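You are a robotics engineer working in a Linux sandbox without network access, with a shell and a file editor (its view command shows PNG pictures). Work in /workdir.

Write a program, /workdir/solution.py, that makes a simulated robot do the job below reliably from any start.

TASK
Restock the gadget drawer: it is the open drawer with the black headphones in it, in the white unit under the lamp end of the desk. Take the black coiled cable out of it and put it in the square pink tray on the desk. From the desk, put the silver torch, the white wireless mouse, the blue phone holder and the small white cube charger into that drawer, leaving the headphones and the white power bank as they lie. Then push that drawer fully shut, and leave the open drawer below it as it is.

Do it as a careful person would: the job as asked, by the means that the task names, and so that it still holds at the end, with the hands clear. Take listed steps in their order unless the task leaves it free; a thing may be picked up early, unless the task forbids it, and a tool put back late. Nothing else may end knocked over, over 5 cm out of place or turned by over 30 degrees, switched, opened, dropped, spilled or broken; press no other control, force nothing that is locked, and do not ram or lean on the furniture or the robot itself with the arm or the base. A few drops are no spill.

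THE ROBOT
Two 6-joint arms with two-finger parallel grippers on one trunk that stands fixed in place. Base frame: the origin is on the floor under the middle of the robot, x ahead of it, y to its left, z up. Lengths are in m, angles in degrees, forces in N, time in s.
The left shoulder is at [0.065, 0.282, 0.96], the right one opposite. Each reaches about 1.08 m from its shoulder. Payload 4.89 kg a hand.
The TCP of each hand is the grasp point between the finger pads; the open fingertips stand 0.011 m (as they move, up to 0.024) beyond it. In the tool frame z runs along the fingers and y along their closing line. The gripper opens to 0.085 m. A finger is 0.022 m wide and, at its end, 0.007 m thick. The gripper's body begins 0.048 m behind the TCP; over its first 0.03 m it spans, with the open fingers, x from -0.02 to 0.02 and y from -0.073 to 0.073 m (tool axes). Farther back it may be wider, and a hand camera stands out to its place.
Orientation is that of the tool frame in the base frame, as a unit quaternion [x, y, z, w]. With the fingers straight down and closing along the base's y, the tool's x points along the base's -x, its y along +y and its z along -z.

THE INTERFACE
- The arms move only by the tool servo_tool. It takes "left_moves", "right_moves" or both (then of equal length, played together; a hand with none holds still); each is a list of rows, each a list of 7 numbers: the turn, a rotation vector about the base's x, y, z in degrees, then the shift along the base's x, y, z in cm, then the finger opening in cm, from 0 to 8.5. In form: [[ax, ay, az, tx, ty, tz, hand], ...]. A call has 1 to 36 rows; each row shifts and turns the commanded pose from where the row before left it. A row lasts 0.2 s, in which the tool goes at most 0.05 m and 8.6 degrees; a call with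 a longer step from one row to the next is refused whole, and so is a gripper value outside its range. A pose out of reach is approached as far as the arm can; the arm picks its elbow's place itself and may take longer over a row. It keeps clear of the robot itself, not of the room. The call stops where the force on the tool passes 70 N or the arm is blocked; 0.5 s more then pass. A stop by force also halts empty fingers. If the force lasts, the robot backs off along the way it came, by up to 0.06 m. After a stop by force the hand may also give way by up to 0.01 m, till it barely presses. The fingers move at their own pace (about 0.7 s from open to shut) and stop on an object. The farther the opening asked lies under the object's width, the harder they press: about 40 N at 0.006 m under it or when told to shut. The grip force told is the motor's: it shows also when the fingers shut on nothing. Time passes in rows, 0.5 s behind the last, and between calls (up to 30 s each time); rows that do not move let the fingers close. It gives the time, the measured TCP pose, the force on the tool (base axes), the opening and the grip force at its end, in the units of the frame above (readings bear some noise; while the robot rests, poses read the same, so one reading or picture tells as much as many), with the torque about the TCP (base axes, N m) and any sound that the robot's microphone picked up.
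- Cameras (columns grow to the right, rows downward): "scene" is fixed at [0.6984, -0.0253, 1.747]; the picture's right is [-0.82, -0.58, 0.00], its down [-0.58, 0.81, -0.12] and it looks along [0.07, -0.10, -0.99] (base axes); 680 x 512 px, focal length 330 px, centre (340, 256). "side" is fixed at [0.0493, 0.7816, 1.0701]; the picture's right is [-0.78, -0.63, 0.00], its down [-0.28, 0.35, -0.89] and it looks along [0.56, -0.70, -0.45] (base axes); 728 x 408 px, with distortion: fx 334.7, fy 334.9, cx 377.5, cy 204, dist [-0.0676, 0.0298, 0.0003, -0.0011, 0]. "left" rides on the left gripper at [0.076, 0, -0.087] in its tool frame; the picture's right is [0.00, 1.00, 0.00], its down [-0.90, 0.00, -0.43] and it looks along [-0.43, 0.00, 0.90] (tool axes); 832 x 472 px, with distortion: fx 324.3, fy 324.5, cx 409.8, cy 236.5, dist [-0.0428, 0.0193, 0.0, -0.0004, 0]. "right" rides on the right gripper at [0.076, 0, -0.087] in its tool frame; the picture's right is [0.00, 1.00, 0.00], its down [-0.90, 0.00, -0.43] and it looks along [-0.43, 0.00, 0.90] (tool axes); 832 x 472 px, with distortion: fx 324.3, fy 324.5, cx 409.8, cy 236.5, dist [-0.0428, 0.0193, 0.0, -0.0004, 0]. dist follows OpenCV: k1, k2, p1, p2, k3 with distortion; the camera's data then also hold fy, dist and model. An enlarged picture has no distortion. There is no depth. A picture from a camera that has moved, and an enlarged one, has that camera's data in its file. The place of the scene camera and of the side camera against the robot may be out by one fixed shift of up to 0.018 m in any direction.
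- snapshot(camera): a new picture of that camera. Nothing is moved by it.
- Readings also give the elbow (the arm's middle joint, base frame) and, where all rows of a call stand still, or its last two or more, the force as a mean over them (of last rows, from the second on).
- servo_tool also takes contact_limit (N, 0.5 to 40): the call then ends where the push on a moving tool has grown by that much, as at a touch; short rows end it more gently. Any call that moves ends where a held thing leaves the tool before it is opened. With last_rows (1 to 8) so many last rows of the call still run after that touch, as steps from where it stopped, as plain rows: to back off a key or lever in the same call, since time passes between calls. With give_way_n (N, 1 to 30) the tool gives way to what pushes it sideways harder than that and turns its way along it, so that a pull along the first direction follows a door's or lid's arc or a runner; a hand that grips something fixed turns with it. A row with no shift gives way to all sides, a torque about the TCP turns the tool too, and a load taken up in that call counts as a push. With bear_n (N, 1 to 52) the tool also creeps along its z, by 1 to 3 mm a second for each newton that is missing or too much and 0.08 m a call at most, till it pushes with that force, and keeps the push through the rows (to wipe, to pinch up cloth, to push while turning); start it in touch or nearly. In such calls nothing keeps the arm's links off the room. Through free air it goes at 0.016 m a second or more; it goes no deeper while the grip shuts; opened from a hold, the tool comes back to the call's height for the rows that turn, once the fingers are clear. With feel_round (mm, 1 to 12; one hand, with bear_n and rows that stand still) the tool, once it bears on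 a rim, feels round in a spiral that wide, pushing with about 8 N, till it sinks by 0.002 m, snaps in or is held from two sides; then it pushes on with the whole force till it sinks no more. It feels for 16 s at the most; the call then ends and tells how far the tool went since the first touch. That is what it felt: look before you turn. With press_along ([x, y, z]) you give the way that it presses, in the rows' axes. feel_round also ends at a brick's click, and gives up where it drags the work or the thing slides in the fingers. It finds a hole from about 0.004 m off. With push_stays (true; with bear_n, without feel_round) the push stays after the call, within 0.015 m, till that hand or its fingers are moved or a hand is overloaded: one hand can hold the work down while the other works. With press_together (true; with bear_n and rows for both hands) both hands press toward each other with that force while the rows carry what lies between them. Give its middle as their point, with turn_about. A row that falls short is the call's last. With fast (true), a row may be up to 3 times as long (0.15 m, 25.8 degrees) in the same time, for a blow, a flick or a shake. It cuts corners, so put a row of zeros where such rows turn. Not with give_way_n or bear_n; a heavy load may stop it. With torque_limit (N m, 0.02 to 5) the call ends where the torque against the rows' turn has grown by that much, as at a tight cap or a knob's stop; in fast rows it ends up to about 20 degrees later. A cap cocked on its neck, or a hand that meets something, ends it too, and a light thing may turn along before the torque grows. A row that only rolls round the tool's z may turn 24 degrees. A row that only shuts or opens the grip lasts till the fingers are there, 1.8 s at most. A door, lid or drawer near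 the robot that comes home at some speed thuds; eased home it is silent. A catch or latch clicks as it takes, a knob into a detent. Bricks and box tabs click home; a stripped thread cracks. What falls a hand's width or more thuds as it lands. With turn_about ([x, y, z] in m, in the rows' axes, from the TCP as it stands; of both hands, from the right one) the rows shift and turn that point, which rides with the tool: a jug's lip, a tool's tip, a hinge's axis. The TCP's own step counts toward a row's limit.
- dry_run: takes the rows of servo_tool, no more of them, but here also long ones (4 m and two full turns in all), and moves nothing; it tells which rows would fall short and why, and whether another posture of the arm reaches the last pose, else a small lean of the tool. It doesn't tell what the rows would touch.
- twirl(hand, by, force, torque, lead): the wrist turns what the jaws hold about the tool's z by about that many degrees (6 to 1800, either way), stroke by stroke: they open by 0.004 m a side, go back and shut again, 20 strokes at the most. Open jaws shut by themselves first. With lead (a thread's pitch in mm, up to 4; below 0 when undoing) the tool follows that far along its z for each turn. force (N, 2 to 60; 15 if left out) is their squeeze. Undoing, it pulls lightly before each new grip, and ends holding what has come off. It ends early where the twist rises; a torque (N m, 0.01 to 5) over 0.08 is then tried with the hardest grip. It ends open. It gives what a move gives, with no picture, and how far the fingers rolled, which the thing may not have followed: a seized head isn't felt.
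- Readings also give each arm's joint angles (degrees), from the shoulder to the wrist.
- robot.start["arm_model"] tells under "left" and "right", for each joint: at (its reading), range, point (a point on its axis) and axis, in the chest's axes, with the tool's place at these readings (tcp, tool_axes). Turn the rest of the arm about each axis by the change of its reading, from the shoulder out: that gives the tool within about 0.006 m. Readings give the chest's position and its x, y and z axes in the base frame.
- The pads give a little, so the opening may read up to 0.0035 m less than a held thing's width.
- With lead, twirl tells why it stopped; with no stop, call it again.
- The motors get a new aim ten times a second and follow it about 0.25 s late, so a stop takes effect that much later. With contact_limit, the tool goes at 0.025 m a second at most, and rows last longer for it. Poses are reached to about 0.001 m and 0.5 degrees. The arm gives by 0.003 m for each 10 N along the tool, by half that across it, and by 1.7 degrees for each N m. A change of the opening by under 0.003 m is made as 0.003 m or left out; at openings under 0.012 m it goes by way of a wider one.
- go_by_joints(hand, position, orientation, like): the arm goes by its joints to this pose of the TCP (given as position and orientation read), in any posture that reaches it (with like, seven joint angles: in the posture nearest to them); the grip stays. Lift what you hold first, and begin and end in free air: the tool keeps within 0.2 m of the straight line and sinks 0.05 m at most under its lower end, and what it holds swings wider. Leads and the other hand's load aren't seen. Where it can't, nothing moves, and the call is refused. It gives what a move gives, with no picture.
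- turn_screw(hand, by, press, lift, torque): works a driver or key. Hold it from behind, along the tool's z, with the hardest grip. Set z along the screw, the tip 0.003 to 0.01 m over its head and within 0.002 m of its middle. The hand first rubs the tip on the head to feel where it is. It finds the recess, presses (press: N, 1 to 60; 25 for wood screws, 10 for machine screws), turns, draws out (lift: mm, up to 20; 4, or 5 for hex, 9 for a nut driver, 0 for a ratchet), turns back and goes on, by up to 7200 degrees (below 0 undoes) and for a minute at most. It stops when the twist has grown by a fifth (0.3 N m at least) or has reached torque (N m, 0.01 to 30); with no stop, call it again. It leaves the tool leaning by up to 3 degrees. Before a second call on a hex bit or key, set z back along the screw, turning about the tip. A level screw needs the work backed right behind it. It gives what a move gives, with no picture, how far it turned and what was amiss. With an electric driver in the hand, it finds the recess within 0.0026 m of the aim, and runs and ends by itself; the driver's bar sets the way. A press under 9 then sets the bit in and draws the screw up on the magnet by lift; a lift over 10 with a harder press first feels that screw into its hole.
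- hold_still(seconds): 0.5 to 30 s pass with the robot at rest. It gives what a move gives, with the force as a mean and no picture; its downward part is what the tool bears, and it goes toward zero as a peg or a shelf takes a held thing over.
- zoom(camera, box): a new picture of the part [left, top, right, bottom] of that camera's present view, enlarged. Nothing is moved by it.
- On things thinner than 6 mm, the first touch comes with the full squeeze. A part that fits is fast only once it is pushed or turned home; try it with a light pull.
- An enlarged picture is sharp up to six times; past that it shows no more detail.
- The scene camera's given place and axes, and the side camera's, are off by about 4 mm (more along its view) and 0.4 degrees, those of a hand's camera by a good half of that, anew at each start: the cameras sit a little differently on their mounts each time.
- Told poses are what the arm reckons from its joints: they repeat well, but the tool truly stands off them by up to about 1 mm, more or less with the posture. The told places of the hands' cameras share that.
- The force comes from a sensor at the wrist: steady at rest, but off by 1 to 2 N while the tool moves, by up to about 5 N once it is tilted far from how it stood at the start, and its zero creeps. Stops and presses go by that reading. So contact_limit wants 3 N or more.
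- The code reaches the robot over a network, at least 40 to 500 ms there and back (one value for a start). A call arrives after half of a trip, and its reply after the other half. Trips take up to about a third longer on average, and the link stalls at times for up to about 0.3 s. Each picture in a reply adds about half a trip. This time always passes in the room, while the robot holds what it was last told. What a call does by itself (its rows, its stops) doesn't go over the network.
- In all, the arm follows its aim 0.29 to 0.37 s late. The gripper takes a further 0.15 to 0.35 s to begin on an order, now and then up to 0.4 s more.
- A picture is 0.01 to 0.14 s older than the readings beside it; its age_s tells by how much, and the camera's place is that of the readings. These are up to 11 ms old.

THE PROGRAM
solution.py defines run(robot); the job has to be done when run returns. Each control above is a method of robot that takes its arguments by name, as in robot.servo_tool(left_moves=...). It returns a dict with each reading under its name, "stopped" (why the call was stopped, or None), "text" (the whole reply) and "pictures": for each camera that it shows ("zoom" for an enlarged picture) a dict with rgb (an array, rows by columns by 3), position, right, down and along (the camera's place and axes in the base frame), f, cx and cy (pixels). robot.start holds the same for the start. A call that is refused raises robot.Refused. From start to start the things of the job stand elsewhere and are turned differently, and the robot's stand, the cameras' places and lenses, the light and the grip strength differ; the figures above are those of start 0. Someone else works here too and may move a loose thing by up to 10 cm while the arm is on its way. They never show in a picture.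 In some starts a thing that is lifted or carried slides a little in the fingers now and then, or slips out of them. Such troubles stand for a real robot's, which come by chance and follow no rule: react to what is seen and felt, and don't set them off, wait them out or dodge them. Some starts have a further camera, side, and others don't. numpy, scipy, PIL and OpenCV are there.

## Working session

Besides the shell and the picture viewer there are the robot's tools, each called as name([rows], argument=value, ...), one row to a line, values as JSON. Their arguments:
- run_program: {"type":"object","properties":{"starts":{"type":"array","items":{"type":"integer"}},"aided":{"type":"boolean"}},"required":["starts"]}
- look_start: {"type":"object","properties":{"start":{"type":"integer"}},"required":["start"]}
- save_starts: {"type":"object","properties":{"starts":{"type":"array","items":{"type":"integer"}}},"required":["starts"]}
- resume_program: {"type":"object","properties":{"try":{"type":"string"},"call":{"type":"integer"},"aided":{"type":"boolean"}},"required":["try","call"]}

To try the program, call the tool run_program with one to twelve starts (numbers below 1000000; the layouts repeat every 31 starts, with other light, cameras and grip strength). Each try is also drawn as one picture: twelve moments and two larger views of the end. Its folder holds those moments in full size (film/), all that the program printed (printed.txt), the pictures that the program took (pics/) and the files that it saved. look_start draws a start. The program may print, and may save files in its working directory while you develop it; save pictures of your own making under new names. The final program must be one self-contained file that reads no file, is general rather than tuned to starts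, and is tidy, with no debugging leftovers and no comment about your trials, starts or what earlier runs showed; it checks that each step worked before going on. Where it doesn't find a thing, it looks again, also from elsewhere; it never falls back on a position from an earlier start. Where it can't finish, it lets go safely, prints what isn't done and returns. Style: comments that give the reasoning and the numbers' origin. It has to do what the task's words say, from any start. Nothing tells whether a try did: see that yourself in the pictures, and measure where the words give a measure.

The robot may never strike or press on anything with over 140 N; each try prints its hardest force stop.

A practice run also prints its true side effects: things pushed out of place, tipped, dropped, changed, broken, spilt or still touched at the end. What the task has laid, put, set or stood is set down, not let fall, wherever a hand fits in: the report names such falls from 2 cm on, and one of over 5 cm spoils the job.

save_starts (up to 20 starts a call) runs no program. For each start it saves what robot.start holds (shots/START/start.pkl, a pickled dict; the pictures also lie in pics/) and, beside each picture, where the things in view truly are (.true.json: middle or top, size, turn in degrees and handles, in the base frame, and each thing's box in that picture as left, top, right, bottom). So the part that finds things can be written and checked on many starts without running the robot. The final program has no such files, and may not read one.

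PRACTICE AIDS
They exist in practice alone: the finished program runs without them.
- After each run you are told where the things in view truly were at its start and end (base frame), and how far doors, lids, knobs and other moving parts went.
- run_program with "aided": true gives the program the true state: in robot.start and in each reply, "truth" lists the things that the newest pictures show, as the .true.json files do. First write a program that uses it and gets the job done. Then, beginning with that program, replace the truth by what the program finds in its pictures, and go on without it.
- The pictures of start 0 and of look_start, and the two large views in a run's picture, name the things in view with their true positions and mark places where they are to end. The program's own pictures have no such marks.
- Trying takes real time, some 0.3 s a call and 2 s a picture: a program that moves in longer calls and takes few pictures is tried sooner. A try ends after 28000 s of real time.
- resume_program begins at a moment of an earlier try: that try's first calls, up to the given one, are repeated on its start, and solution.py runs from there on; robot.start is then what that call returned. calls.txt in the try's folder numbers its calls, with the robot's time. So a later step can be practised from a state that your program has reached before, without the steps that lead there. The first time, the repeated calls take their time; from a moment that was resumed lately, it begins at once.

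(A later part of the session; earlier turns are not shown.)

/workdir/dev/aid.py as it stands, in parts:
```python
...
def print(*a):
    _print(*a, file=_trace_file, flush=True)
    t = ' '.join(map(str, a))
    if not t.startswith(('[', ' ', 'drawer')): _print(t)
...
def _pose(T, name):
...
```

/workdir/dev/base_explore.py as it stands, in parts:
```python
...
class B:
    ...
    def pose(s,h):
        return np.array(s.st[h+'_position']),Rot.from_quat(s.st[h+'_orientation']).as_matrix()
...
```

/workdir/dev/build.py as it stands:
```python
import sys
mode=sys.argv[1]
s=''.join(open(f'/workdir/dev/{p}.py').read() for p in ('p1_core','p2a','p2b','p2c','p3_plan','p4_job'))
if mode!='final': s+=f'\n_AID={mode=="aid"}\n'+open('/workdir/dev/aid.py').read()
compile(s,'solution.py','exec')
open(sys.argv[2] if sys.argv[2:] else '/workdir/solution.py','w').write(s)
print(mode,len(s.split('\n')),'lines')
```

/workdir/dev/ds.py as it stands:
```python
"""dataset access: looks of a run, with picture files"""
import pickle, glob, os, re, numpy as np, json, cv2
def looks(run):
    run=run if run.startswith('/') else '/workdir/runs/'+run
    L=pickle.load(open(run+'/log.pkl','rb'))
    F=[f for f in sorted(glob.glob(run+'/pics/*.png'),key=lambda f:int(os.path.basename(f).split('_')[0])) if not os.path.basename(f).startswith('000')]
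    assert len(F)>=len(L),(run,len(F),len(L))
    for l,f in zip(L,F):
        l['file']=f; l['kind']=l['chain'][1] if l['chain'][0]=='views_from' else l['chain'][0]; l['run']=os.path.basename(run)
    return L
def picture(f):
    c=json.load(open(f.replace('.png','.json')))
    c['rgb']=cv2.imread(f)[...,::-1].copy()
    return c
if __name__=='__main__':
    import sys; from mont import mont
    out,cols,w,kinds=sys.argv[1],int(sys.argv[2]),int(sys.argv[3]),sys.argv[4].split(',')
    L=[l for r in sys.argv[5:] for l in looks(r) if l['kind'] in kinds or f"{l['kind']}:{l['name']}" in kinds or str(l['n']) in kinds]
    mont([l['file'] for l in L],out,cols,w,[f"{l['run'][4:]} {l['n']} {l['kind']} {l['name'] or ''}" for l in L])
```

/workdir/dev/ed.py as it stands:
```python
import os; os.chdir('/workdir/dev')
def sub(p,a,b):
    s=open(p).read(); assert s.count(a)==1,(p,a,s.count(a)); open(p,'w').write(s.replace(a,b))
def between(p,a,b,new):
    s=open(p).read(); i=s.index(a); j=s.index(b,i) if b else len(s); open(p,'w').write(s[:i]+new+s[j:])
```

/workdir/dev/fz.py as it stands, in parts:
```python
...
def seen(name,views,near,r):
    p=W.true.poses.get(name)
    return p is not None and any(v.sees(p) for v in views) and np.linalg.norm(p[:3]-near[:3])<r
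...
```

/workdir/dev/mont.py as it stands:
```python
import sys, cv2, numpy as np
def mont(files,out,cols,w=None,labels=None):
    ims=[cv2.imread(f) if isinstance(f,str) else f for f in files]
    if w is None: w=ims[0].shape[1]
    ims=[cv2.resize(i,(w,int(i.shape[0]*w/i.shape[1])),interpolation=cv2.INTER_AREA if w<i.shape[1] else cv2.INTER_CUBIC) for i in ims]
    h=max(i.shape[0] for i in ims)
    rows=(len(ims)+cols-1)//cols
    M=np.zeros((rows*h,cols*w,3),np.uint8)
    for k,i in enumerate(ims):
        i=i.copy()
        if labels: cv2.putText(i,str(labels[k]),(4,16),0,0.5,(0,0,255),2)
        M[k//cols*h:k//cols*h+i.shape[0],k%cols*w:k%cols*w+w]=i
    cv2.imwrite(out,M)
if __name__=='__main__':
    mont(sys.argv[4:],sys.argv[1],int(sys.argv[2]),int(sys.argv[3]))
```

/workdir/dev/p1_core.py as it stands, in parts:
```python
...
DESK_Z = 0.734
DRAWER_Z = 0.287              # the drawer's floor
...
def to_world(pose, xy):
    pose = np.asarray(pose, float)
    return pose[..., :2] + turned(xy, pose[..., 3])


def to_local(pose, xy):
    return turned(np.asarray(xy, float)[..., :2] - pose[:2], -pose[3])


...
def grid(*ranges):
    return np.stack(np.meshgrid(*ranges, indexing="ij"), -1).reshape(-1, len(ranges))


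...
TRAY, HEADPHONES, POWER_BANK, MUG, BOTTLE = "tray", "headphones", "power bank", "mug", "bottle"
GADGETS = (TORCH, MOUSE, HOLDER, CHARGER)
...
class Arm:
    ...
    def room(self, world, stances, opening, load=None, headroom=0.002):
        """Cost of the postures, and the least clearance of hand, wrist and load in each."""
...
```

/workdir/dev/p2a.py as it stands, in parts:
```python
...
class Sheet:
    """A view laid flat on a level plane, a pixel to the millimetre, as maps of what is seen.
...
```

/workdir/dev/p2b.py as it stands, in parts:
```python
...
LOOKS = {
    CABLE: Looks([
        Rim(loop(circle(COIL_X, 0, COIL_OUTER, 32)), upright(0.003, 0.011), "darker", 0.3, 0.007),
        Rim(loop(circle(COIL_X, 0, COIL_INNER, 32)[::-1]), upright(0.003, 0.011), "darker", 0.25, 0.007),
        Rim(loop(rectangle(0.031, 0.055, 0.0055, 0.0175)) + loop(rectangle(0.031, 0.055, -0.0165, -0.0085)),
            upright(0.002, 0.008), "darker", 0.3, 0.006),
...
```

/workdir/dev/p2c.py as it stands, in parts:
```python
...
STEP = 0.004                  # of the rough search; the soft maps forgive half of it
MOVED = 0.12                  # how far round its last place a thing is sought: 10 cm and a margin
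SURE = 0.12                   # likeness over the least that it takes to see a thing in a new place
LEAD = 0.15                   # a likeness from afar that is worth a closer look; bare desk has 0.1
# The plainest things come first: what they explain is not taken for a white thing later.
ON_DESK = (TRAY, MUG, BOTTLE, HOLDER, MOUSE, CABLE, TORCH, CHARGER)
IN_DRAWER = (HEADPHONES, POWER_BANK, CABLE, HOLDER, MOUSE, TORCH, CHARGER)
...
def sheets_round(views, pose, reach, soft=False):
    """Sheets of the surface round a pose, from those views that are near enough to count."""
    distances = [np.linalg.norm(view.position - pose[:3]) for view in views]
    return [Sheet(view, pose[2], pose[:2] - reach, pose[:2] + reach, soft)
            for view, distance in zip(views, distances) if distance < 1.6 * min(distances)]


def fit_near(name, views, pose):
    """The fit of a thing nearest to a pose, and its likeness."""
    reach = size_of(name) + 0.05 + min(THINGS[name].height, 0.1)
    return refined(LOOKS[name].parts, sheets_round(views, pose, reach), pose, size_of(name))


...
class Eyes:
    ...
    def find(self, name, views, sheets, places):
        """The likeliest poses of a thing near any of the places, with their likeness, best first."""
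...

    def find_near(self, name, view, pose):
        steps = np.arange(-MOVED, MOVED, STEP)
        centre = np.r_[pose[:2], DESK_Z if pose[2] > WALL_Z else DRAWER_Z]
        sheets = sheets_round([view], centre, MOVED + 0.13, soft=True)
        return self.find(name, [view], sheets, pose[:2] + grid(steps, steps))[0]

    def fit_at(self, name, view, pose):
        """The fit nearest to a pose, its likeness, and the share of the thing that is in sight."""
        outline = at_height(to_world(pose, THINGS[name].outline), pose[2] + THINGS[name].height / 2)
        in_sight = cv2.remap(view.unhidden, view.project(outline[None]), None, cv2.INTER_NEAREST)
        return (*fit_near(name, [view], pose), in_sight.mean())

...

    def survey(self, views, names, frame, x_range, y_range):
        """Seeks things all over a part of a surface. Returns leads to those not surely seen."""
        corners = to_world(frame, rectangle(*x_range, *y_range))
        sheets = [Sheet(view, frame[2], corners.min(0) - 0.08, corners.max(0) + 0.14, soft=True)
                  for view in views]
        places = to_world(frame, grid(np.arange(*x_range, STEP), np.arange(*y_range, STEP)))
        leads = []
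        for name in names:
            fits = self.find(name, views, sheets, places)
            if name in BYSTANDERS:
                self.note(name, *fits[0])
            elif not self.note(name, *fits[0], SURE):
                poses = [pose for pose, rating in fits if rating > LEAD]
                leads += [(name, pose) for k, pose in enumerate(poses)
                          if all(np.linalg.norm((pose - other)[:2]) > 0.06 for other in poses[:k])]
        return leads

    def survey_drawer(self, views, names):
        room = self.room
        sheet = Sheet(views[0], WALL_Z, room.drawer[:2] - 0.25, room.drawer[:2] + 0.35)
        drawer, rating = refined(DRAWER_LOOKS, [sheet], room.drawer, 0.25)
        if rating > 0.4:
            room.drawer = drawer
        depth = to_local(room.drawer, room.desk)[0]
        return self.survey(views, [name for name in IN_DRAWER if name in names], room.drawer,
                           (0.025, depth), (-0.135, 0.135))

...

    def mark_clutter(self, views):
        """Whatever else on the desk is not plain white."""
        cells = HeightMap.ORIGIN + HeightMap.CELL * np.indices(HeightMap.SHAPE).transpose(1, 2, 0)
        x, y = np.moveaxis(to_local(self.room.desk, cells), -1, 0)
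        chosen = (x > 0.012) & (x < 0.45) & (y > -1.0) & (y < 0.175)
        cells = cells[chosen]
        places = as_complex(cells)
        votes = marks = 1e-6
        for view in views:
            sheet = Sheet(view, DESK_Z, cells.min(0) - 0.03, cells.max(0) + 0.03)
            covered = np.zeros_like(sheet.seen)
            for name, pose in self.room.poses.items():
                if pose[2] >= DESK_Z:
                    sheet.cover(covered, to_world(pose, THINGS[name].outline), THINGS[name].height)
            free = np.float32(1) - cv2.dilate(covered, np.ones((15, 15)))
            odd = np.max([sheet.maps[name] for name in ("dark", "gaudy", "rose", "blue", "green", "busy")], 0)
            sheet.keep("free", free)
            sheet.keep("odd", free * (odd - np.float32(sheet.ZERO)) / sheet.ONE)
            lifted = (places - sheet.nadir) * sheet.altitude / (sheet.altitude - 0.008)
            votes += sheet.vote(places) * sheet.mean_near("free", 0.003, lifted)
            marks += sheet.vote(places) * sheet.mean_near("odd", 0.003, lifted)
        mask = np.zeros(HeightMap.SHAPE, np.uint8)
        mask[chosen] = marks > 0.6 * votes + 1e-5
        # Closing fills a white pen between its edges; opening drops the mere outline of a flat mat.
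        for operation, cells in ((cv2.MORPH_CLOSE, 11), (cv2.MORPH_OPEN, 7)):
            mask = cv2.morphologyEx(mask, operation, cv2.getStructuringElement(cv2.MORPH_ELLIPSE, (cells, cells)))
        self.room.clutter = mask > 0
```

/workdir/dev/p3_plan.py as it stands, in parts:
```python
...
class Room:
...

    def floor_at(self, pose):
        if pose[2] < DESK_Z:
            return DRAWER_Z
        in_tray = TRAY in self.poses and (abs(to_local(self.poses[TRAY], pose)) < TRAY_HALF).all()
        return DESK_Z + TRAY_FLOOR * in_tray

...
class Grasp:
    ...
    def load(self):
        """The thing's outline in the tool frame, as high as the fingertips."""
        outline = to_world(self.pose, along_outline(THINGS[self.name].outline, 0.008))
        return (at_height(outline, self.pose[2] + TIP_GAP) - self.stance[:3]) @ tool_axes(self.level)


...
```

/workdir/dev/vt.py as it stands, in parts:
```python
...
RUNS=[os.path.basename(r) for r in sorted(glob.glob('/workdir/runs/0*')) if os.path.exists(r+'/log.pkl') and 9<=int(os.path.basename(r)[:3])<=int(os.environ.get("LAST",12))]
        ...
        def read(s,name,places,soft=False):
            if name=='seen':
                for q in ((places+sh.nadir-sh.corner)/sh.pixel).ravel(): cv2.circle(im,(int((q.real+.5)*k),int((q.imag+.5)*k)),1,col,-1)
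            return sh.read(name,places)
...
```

```bash
cd /workdir/dev; export OMP_NUM_THREADS=1; cat > /tmp/a.py <<'E'
import os; os.environ['LAST']='20'
exec(open('/workdir/dev/vt.py').read())
out=[]
for run in RUNS:
    L=ds.looks(run); seen={}
    for l in L:
        if l['desk'] is None: continue
        for n in GADGETS+(TRAY,):
            p=_pose(l['truth'],n)
            if p is not None and p[2]>.7 and p[2]<.76:
                x,y=to_local(l['desk'],p); d=min(np.linalg.norm(p[:2]-[.065,s*.282]) for s in (1,-1))
                out.append((n,x,y,d,run))
for n in GADGETS+(TRAY,):
    a=np.array([o[1:4] for o in out if o[0]==n]); print(n,a.min(0),a.max(0))
E
python3 /tmp/a.py; python3 - <<'E'
import json,glob
f=sorted(glob.glob('/workdir/shots/0/**/*.true.json',recursive=True)); print(f)
d=json.load(open([x for x in f if 'scene' in x][0]))
for t in (d if isinstance(d,list) else d.get('things',d)): print(t)
E
```

```text
torch [ 0.049  -0.781   0.6696] [ 0.244  -0.073   0.9053]
mouse [ 0.021  -0.654   0.6532] [ 0.237  -0.108   0.9127]
holder [ 0.021  -0.214   0.6745] [ 0.257  -0.1114  0.9516]
charger [ 0.017  -0.4026  0.6473] [0.266  0.0193 0.9725]
tray [ 0.133  -0.3231  0.741 ] [ 0.141  -0.3144  0.899 ]
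['/workdir/shots/0/pics/000_left.true.json', '/workdir/shots/0/pics/000_right.true.json', '/workdir/shots/0/pics/000_scene.true.json', '/workdir/shots/0/pics/000_side.true.json']
{'name': 'coiled cable', 'centre': [0.413, 0.305, 0.294], 'size': [0.112, 0.069, 0.014], 'yaw': -104.0, 'tilt': 0, 'foot_top_z': [0.287, 0.301], 'box': [337, 386, 364, 413]}
{'name': 'pink tray', 'top': [0.875, -0.07, 0.737], 'size': [0.122, 0.142], 'yaw': -90.0}
{'name': 'torch', 'centre': [0.834, -0.46, 0.756], 'size': [0.167, 0.044, 0.044], 'yaw': 18.0, 'tilt': 0, 'foot_top_z': [0.734, 0.778], 'handles': [[0.812, -0.468, 0.752]], 'box': [359, 142, 412, 169]}
{'name': 'inside of the left unit middle drawer', 'top': [0.625, 0.25, 0.287], 'size': [0.286, 0.53], 'yaw': -90.0}
{'name': 'white wireless mouse', 'centre': [0.976, -0.226, 0.751], 'size': [0.107, 0.063, 0.035], 'yaw': 101.0, 'tilt': 0, 'foot_top_z': [0.734, 0.769], 'box': [292, 176, 318, 209]}
{'name': 'blue phone holder', 'centre': [0.863, 0.039, 0.745], 'size': [0.059, 0.046, 0.023], 'yaw': 4.0, 'tilt': 0, 'foot_top_z': [0.734, 0.757], 'box': [273, 272, 294, 291]}
{'name': 'small white charger', 'centre': [0.949, 0.114, 0.747], 'size': [0.045, 0.028, 0.026], 'yaw': 153.0, 'tilt': 0, 'foot_top_z': [0.734, 0.76], 'box': [239, 278, 253, 294]}
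{'name': 'left unit middle drawer', 'centre': [0.608, 0.25, 0.331], 'handles': [[0.348, 0.25, 0.4]], 'moves': 'slides', 'axis': [-1.0, 0.0, 0.0], 'now': 0.41, 'shut_open': [0.0, 0.42], 'box': [265, 311, 398, 447]}
{'name': 'sticky notes', 'centre': [0.84, 0.33, 0.739], 'size': [0.076, 0.076, 0.01], 'yaw': -82.0, 'tilt': 0, 'foot_top_z': [0.734, 0.744], 'box': [213, 349, 249, 385]}
{'name': 'lid', 'centre': [0.99, 0.36, 0.944], 'size': [0.032, 0.032, 0.013], 'yaw': -90.0, 'tilt': 0, 'foot_top_z': [0.937, 0.95], 'box': [136, 351, 152, 365]}
{'name': 'marker pen', 'centre': [0.87, 0.19, 0.743], 'size': [0.135, 0.02, 0.018], 'yaw': -20.0, 'tilt': 0, 'foot_top_z': [0.734, 0.752], 'box': [237, 302, 266, 343]}
{'name': 'water bottle', 'centre': [0.99, 0.36, 0.84], 'size': [0.064, 0.064, 0.213], 'yaw': -90.0, 'tilt': 0, 'foot_top_z': [0.734, 0.947], 'box': [145, 334, 195, 366]}
{'name': 'pink tray', 'centre': [0.875, -0.07, 0.749], 'size': [0.13, 0.15, 0.03], 'yaw': -90.0, 'tilt': 0, 'foot_top_z': [0.734, 0.764], 'box': [269, 219, 333, 281]}
{'name': 'mug', 'centre': [1.05, 0.25, 0.781], 'size': [0.116, 0.078, 0.095], 'yaw': 50.0, 'tilt': 0, 'foot_top_z': [0.734, 0.829], 'handles': [[1.085, 0.291, 0.789]], 'box': [162, 287, 210, 317]}
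```

```bash
cd /workdir/dev; export OMP_NUM_THREADS=1; cat aid.py; cat sum3.py
```

```text
# ============================ dev only: logging and truth ============================
import pickle as _pk, sys as _sys
_print = print; _trace_file = open('trace.txt', 'w'); _servo_file = open('servo.txt', 'w')
def print(*a):
    _print(*a, file=_trace_file, flush=True)
    t = ' '.join(map(str, a))
    if not t.startswith(('[', ' ', 'drawer')): _print(t)
np.set_printoptions(suppress=True, linewidth=200, precision=4)
_N = {CABLE:'coiled cable',TORCH:'torch',MOUSE:'white wireless mouse',HOLDER:'blue phone holder',CHARGER:'small white charger',TRAY:'pink tray',MUG:'mug',BOTTLE:'water bottle',HEADPHONES:'headphones',POWER_BANK:'power bank'}
def _things(reply):
    t = reply.get('truth')
    if t is None: return {}
    t = t['things'] if isinstance(t, dict) else t
    return {x['name']: x for x in t if 'centre' in x}
def _pose(T, name):
    t = T.get(_N[name])
    if t is None: return None
    yaw = t['yaw'] + {TRAY: 90, POWER_BANK: 90, HEADPHONES: 90}.get(name, 0)
    z = t['foot_top_z'][0]
    for s in (DRAWER_Z, DESK_Z, DESK_Z + TRAY_FLOOR):
        if abs(z - s) < 0.0021: z = s
    return np.array([*t['centre'][:2], z, yaw], float)

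class _Robot:
    """counts calls, keeps the last snapshot's truth"""
    def __init__(s, robot):
        s._r, s.start, s.Refused, s.n, s.last = robot, robot.start, robot.Refused, 0, None
    def __getattr__(s, k):
        f = getattr(s._r, k)
        def call(**a):
            s.n += 1
            r = f(**a); s.last = r
            if k == 'servo_tool':
                h = 'left' if 'left_moves' in a else 'right'
                _print(s.n, r['clock'], h, r[h+'_position'], 'F', r[h+'_force'], 'w', r[h+'_gripper_width'], r[h+'_gripper_force'], 'ask', round(a[h+'_moves'][-1][6], 1), 'rows', len(a[h+'_moves']), (r['stopped'] or '')[:70], file=_servo_file, flush=True)
            if k == 'servo_tool' and (r['stopped'] and 'as much as was asked' not in r['stopped'] or 'heard' in r['text'] or 'out of reach' in r['text']):
                h = 'left' if 'left_moves' in a else 'right'
                print(f'   [{s.n}] t={r["clock"]} {h} at', r[h+'_position'], 'F', r[h+'_force'], 'w', r[h+'_gripper_width'], '|', str(r['stopped'])[:95], [l for l in r['text'].split('\n') if 'heard' in l or 'out of reach' in l])
            if k == 'dry_run' and 'fall short' in r['text']: print(f'   [{s.n}] dry:', r['text'][:200].replace('\n', ' '))
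            return r
        return call

_LOG = []
_look0 = Eyes.look
def _look(self, arm):
    view = _look0(self, arm); held = _sys._getframe(1).f_locals.get('held') if _sys._getframe(1).f_code.co_name == 'lay' else None
    rb = self.link.robot
    view.T = _things(rb.last)
    f = _sys._getframe(1); chain = []
    while f and len(chain) < 3:
        chain.append(f.f_code.co_name); f = f.f_back
    names = [v for v in (_sys._getframe(1).f_locals.get('name'), getattr(_sys._getframe(1).f_locals.get('held'), 'name', None)) if v]
    _LOG.append(dict(n=rb.n, arm=arm.name, chain=chain, name=names[0] if names else None, truth=view.T, stance=arm.stance, width=arm.reading('gripper_width'),
        held=None if held is None else dict(name=held.name, pose=held.pose.copy(), stance=held.stance.copy(), width=held.width),
        state={k: v for k, v in self.link.state.items() if k not in ('pictures', 'truth', 'text', 'arm_model')},
        poses={k: v.copy() for k, v in self.room.poses.items()}, drawer=self.room.drawer, desk=self.room.desk))
    return view
Eyes.look = _look

def _trace(cls, name, show=lambda r: ''):
    f = getattr(cls, name)
    def g(self, *a, **k):
        r = f(self, *a, **k)
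        print(f'[{self.link.robot.n}] t={self.link.state["clock"]} {name}', *[x for x in a if isinstance(x, str)], show(r))
        return r
    setattr(cls, name, g)
_g = lambda r: f'{r[0].name} stance {r[1].stance[:3].round(3)} {r[1].stance[3:].round()} open {r[1].opening:.3f} w {r[1].width} cost {r[1].cost:.1f} gripw {r[0].reading("gripper_width")}'
_trace(Job, 'take', _g); _trace(Job, 'shut_drawer')


_note0 = Eyes.note
def _note(self, name, pose, rating, margin=0.0):
    if _AID and margin and _sys._getframe(1).f_code.co_name == 'survey': margin = 9
    ok = _note0(self, name, pose, rating, margin)
    T = {}
    for l in _LOG[-6:]: T.update(l['truth'])
    p = _pose(T, name)
    print('      note', _sys._getframe(1).f_code.co_name, name, None if pose is None else pose.round(3), f'{rating:.2f}', 'ok' if ok else 'REJECTED',
          *([] if p is None or pose is None else ['err', np.r_[(pose - p)[:3] * 1000, wrap(pose[3] - p[3], LOOKS[name].period)].round(1)]))
    return ok
Eyes.note = _note
_trace(Eyes, 'still_there', str); _trace(Eyes, 'drawer_gap', str); _trace(Eyes, 'find_furniture', str)
_rel0 = Job.release
def _rel(self, arm, held, target):
    print('      release', held.name, target.round(3), 'early', round(arm.stance[2] - held.stances_for(target)[2], 4))
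    return _rel0(self, arm, held, target)
Job.release = _rel

_run0 = run
def run(robot):
    try:
        _run0(_Robot(robot))
    finally:
        _pk.dump(_LOG, open('log.pkl', 'wb'))
import sys,glob,re,numpy as np
for r in sorted(glob.glob(f'/workdir/runs/{sys.argv[1]}*')):
    try: T=open(r+'/trace.txt').read().split('\n')
    except: print(r,'no trace'); continue
    out=[]
    for l in T:
        m=re.search(r'err \[(.*)\]',l); e=np.array(m.group(1).split(),float) if m else np.zeros(4)
        odd=('REJECTED' in l or 'False' in l or l.startswith(('Trouble','Giving','Not')) or 'refresh' in l and abs(e).max()>4 or (abs(e)>[4.5,4.5,2,6]).any() and ' mug ' not in l
             or l.startswith('   [') and 'thud' not in l or 'thud' in l and not re.search(r', 0\.3[56]\d*\]',l))
        m=re.search(r'early (\S+)',l)
        if m and abs(float(m.group(1)))>.011: odd=True
        m=re.search(r' w (\S+) cost (\S+) gripw (\S+)',l)
        if m and (abs(float(m.group(1))-float(m.group(3)))>.0035 or float(m.group(2))>6): odd=True
        if odd: out.append('   '+re.sub(r'\s+',' ',l)[:150])
    print(r.split('/')[-1],T[-2:][0][:60]); print('\n'.join(out)) if out else 0
```

```bash
cd /workdir/dev; export OMP_NUM_THREADS=1
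python3 - <<'E'
from ed import *
sub('p3_plan.py','''    def floor_at(self, pose):
''','''    def surface(self, z):
        """The frame of the desk or of the drawer, and the ranges in it where things can lie."""
        if z < DESK_Z:
            return self.drawer, (0.025, to_local(self.drawer, self.desk)[0]), (-0.135, 0.135)
        return self.desk, (-0.01, 0.35), (-0.95, 0.19)       # as far as the arms reach

    def floor_at(self, pose):
''')
between('p2c.py','''    def find_near(''','''    def fit_at(''','''    def find_near(self, name, view, pose):
        frame, *ranges = self.room.surface(pose[2])
        places = places_within(frame, ranges, to_local(frame, pose), MOVED)
        sheets = sheets_round([view], np.r_[pose[:2], frame[2]], MOVED + 0.13, soft=True)
        return self.find(name, [view], sheets, places)[0]

''')
sub('p2c.py','''def fit_near(name''','''def places_within(frame, ranges, centre=(0, 0), reach=np.inf):
    """The places of a rough search in the ranges of a frame, or only those near a centre."""
    return to_world(frame, grid(*(np.arange(max(low, middle - reach), min(high, middle + reach), STEP)
                                  for (low, high), middle in zip(ranges, centre))))


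def fit_near(name''')
between('p2c.py','''    def survey(self''','''        leads = []''','''    def survey(self, views, names, z):
        """Seeks things all over a surface. Returns leads to those that are not surely seen."""
        frame, *ranges = self.room.surface(z)
        places = places_within(frame, ranges)
        sheets = [Sheet(view, z, places.min(0) - 0.08, places.max(0) + 0.14, soft=True)
                  for view in views]
''')
between('p2c.py','''        depth = to_local(room.drawer, room.desk)[0]''','''    def mark_clutter''','''        return self.survey(views, [name for name in IN_DRAWER if name in names], DRAWER_Z)

    def survey_desk(self, views, names):
        return self.survey(views, [name for name in ON_DESK if name in names], DESK_Z)

''')
sub('p2c.py',"LEAD = 0.15                   # a likeness from afar that is worth a closer look; bare desk has 0.1","LEAD = 0.45                   # share of the least likeness that, from afar, is worth a closer look")
sub('p2c.py',"if rating > LEAD]","if rating > LEAD * LOOKS[name].least]")
E
grep -n "surface(" p*.py; python3 - <<'E'
import numpy as np
print(np.stack(np.meshgrid(np.arange(1,0,.1),np.arange(3),indexing='ij'),-1).reshape(-1,2).shape)
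E
cat fz.py | head -80
```

```text
p2c.py:128:        frame, *ranges = self.room.surface(pose[2])
p2c.py:213:        frame, *ranges = self.room.surface(z)
p3_plan.py:23:    def surface(self, z):
(0, 2)
"""stand-in robot: kinematics only, truth-based eyes; finds logic / planner traps"""
import sys,time,traceback,builtins; sys.path.insert(0,'/workdir/dev')
exec(open('/workdir/dev/t_plan.py').read().split("def play")[0])
V=False
class FakeView:
    def __init__(s,arm):
        st=arm.stance; A=tool_axes(st); s.position=st[:3]+A@Camera.MOUNT; s.axes=Camera.AXES@A.T
    def sees(s,p):
        r=(p[:3]-s.position)@s.axes.T
        if r[2]<.02 or abs(r[0]/r[2])>1.25 or abs(r[1]/r[2])>.72: return False
        if p[2]<.7 and s.position[2]>DESK_Z:       # hidden by the desk
            x=p[:2]+(s.position[:2]-p[:2])*(DESK_Z-p[2])/(s.position[2]-p[2])
            if to_local(W.true.desk,x)[0]>0: return False
        return True
    def hide(s,*a): pass
class World:
    class Refused(Exception): pass
    def __init__(s,seed,slip,move):
        global W; W=s
        s.seed=seed; s.rng=np.random.default_rng(seed); lay=seed%31
        job=make(lay); s.true=job.room; s.start=dict(job.link.robot.start); s.state={k:v for k,v in s.start.items() if k not in('pictures',)}
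        s.arms={a.name:a for a in job.arms}; s.joblink=job.link
        s.cmd={n:(Rotation.from_quat(s.start[n+'_orientation']),np.array(s.start[n+'_position'])) for n in s.arms}
        s.width={n:.085 for n in s.arms}; s.held={n:None for n in s.arms}; s.slip,s.move=slip,move; s.log=[]; s.n=0; s.shut=False; s.pushing=False
        if seed>=31:
            for n in GADGETS+(CABLE,): s.scatter(n,.07 if n!=CABLE else .03,180)
    def free(s,name,p,edge=.004):
        w=s.true.heights(name); o=along_outline(THINGS[name].outline,.006); pts=to_world(p,np.vstack([o,o*.5]))
        if p[2]<.7:
            x,y=to_local(s.true.drawer,pts).T
            if x.min()<0 or abs(y).max()>.15: return False
        elif to_local(s.true.desk,p)[0]<.015: return False
        return w.clearance(at_height(pts,p[2]+.002)).min()>=edge
    def scatter(s,name,r,turn,p0=None,edge=.012,least=0.):
        p0=s.true.poses[name] if p0 is None else p0
        for k in range(400):
            a=s.rng.uniform(0,360); p=p0+np.r_[turned([s.rng.uniform(least,r+k*.0003),0],a),0,s.rng.uniform(-1,1)*(turn+k/2)]
            p[2]=s.true.floor_at(p)
            if s.free(name,p,edge): s.true.poses[name]=p; return True
        return False
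    def stance(s,n):
        R,p=s.cmd[n]; return np.r_[p,Rotation.from_matrix(R.as_matrix()@FINGERS_DOWN).as_euler('ZYX',degrees=True)*[1,-1,1]]
    def reachable(s,n,st):
        a=s.arms[n]; inward=np.r_[a.shoulder-st[:3],0,0,0]; inward/=np.linalg.norm(inward)
        return np.isfinite(a.posture(np.array([st,st+.004*inward,st-.01*inward,raised(st,.01),raised(st,-.01)]))[0]).any()
    def dry_run(s,**a):
        return dict(text='ok')
    def snapshot(s,camera): return {}
    def servo_tool(s,contact_limit=None,**a):
        (k,rows),=a.items(); n=k.split('_')[0]; s.n+=1; stopped=None; text=''
        if len(rows)>36: raise s.Refused('rows')
        for r in rows:
            if np.linalg.norm(r[:3])>8.6 or np.linalg.norm(r[3:6])>5 or not 0<=r[6]<=8.5: raise s.Refused(f'row {r}')
        world=s.true.heights(CABLE if not s.held[n] else None); bumped=False; low=cv2.erode(world.height,np.ones((3,3)))
        for r in rows:
            old=s.cmd[n]; s.cmd[n]=(Rotation.from_rotvec(r[:3],degrees=True)*old[0],old[1]+np.array(r[3:6])/100); st=s.stance(n)
            if not s.pushing and not s.reachable(n,st): s.cmd[n]=old; text='out of reach'; s.log.append(f'REACH {n} {st.round(3)}'); break
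            ask=r[6]/100; h=s.held[n]
            if h:
                p=h.pose_at(st); over=to_local(s.true.desk,p)[0]>0 and p[2]>.7; p_=p.copy(); p_[2]=DESK_Z if over else DRAWER_Z
                o=along_outline(THINGS[h.name].outline,.006); top=max(s.true.floor_at(p_),world.height[world.cells(to_world(p,o*.97))].max())
                if p[2]<top-.0005 and r[5]<0:
                    s.cmd[n]=(s.cmd[n][0],s.cmd[n][1]+[0,0,min(top-p[2],-r[5]/100)]); stopped='touch'
                    if contact_limit is None: s.log.append(f'HARD TOUCH {h.name}')
                    break
                if ask>h.width+.001:
                    s.held[n]=None; p[2]=top; s.true.poses[h.name]=p
                    if top>s.true.floor_at(p_)+.003: s.log.append(f'LAID ON SOMETHING {h.name}')
                    s.width[n]=ask
                elif contact_limit is None and s.rng.random()<s.slip/30:
                    s.held[n]=None; s.width[n]=ask; x,y=to_local(s.true.drawer,p)
                    if over or (x>0 and abs(y)<.15): s.scatter(h.name,.03,60,p_,.002); s.log.append(f'slip {h.name} {s.true.poses.get(h.name,p).round(3)}')
                    else: s.log.append(f'slip FLOOR {h.name}')
                    stopped='left the tool'; break
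                continue
            if ask<s.width[n]-.002 and len(rows)==1:
                for name in (CABLE,)+GADGETS:
                    p=s.true.poses.get(name)
                    if p is None or st[2]-p[2]>.045: continue
                    for hold in THINGS[name].holds:
```

```bash
cd /workdir/dev; export OMP_NUM_THREADS=1
python3 - <<'E'
from ed import *
between('p2c.py','def places_within','def fit_near','''def places_within(frame, ranges, centre=(0, 0), reach=np.inf):
    """The places of a rough search in the ranges of a frame, or only those near a centre."""
    low, high = np.transpose(ranges)
    centre = np.clip(centre, low, high)
    bounds = zip(np.maximum(low, centre - reach), np.minimum(high, centre + reach))
    return to_world(frame, grid(*(np.arange(first, last, STEP) for first, last in bounds)))


''')
E
python3 build.py log
```

```text
log 1890 lines
```

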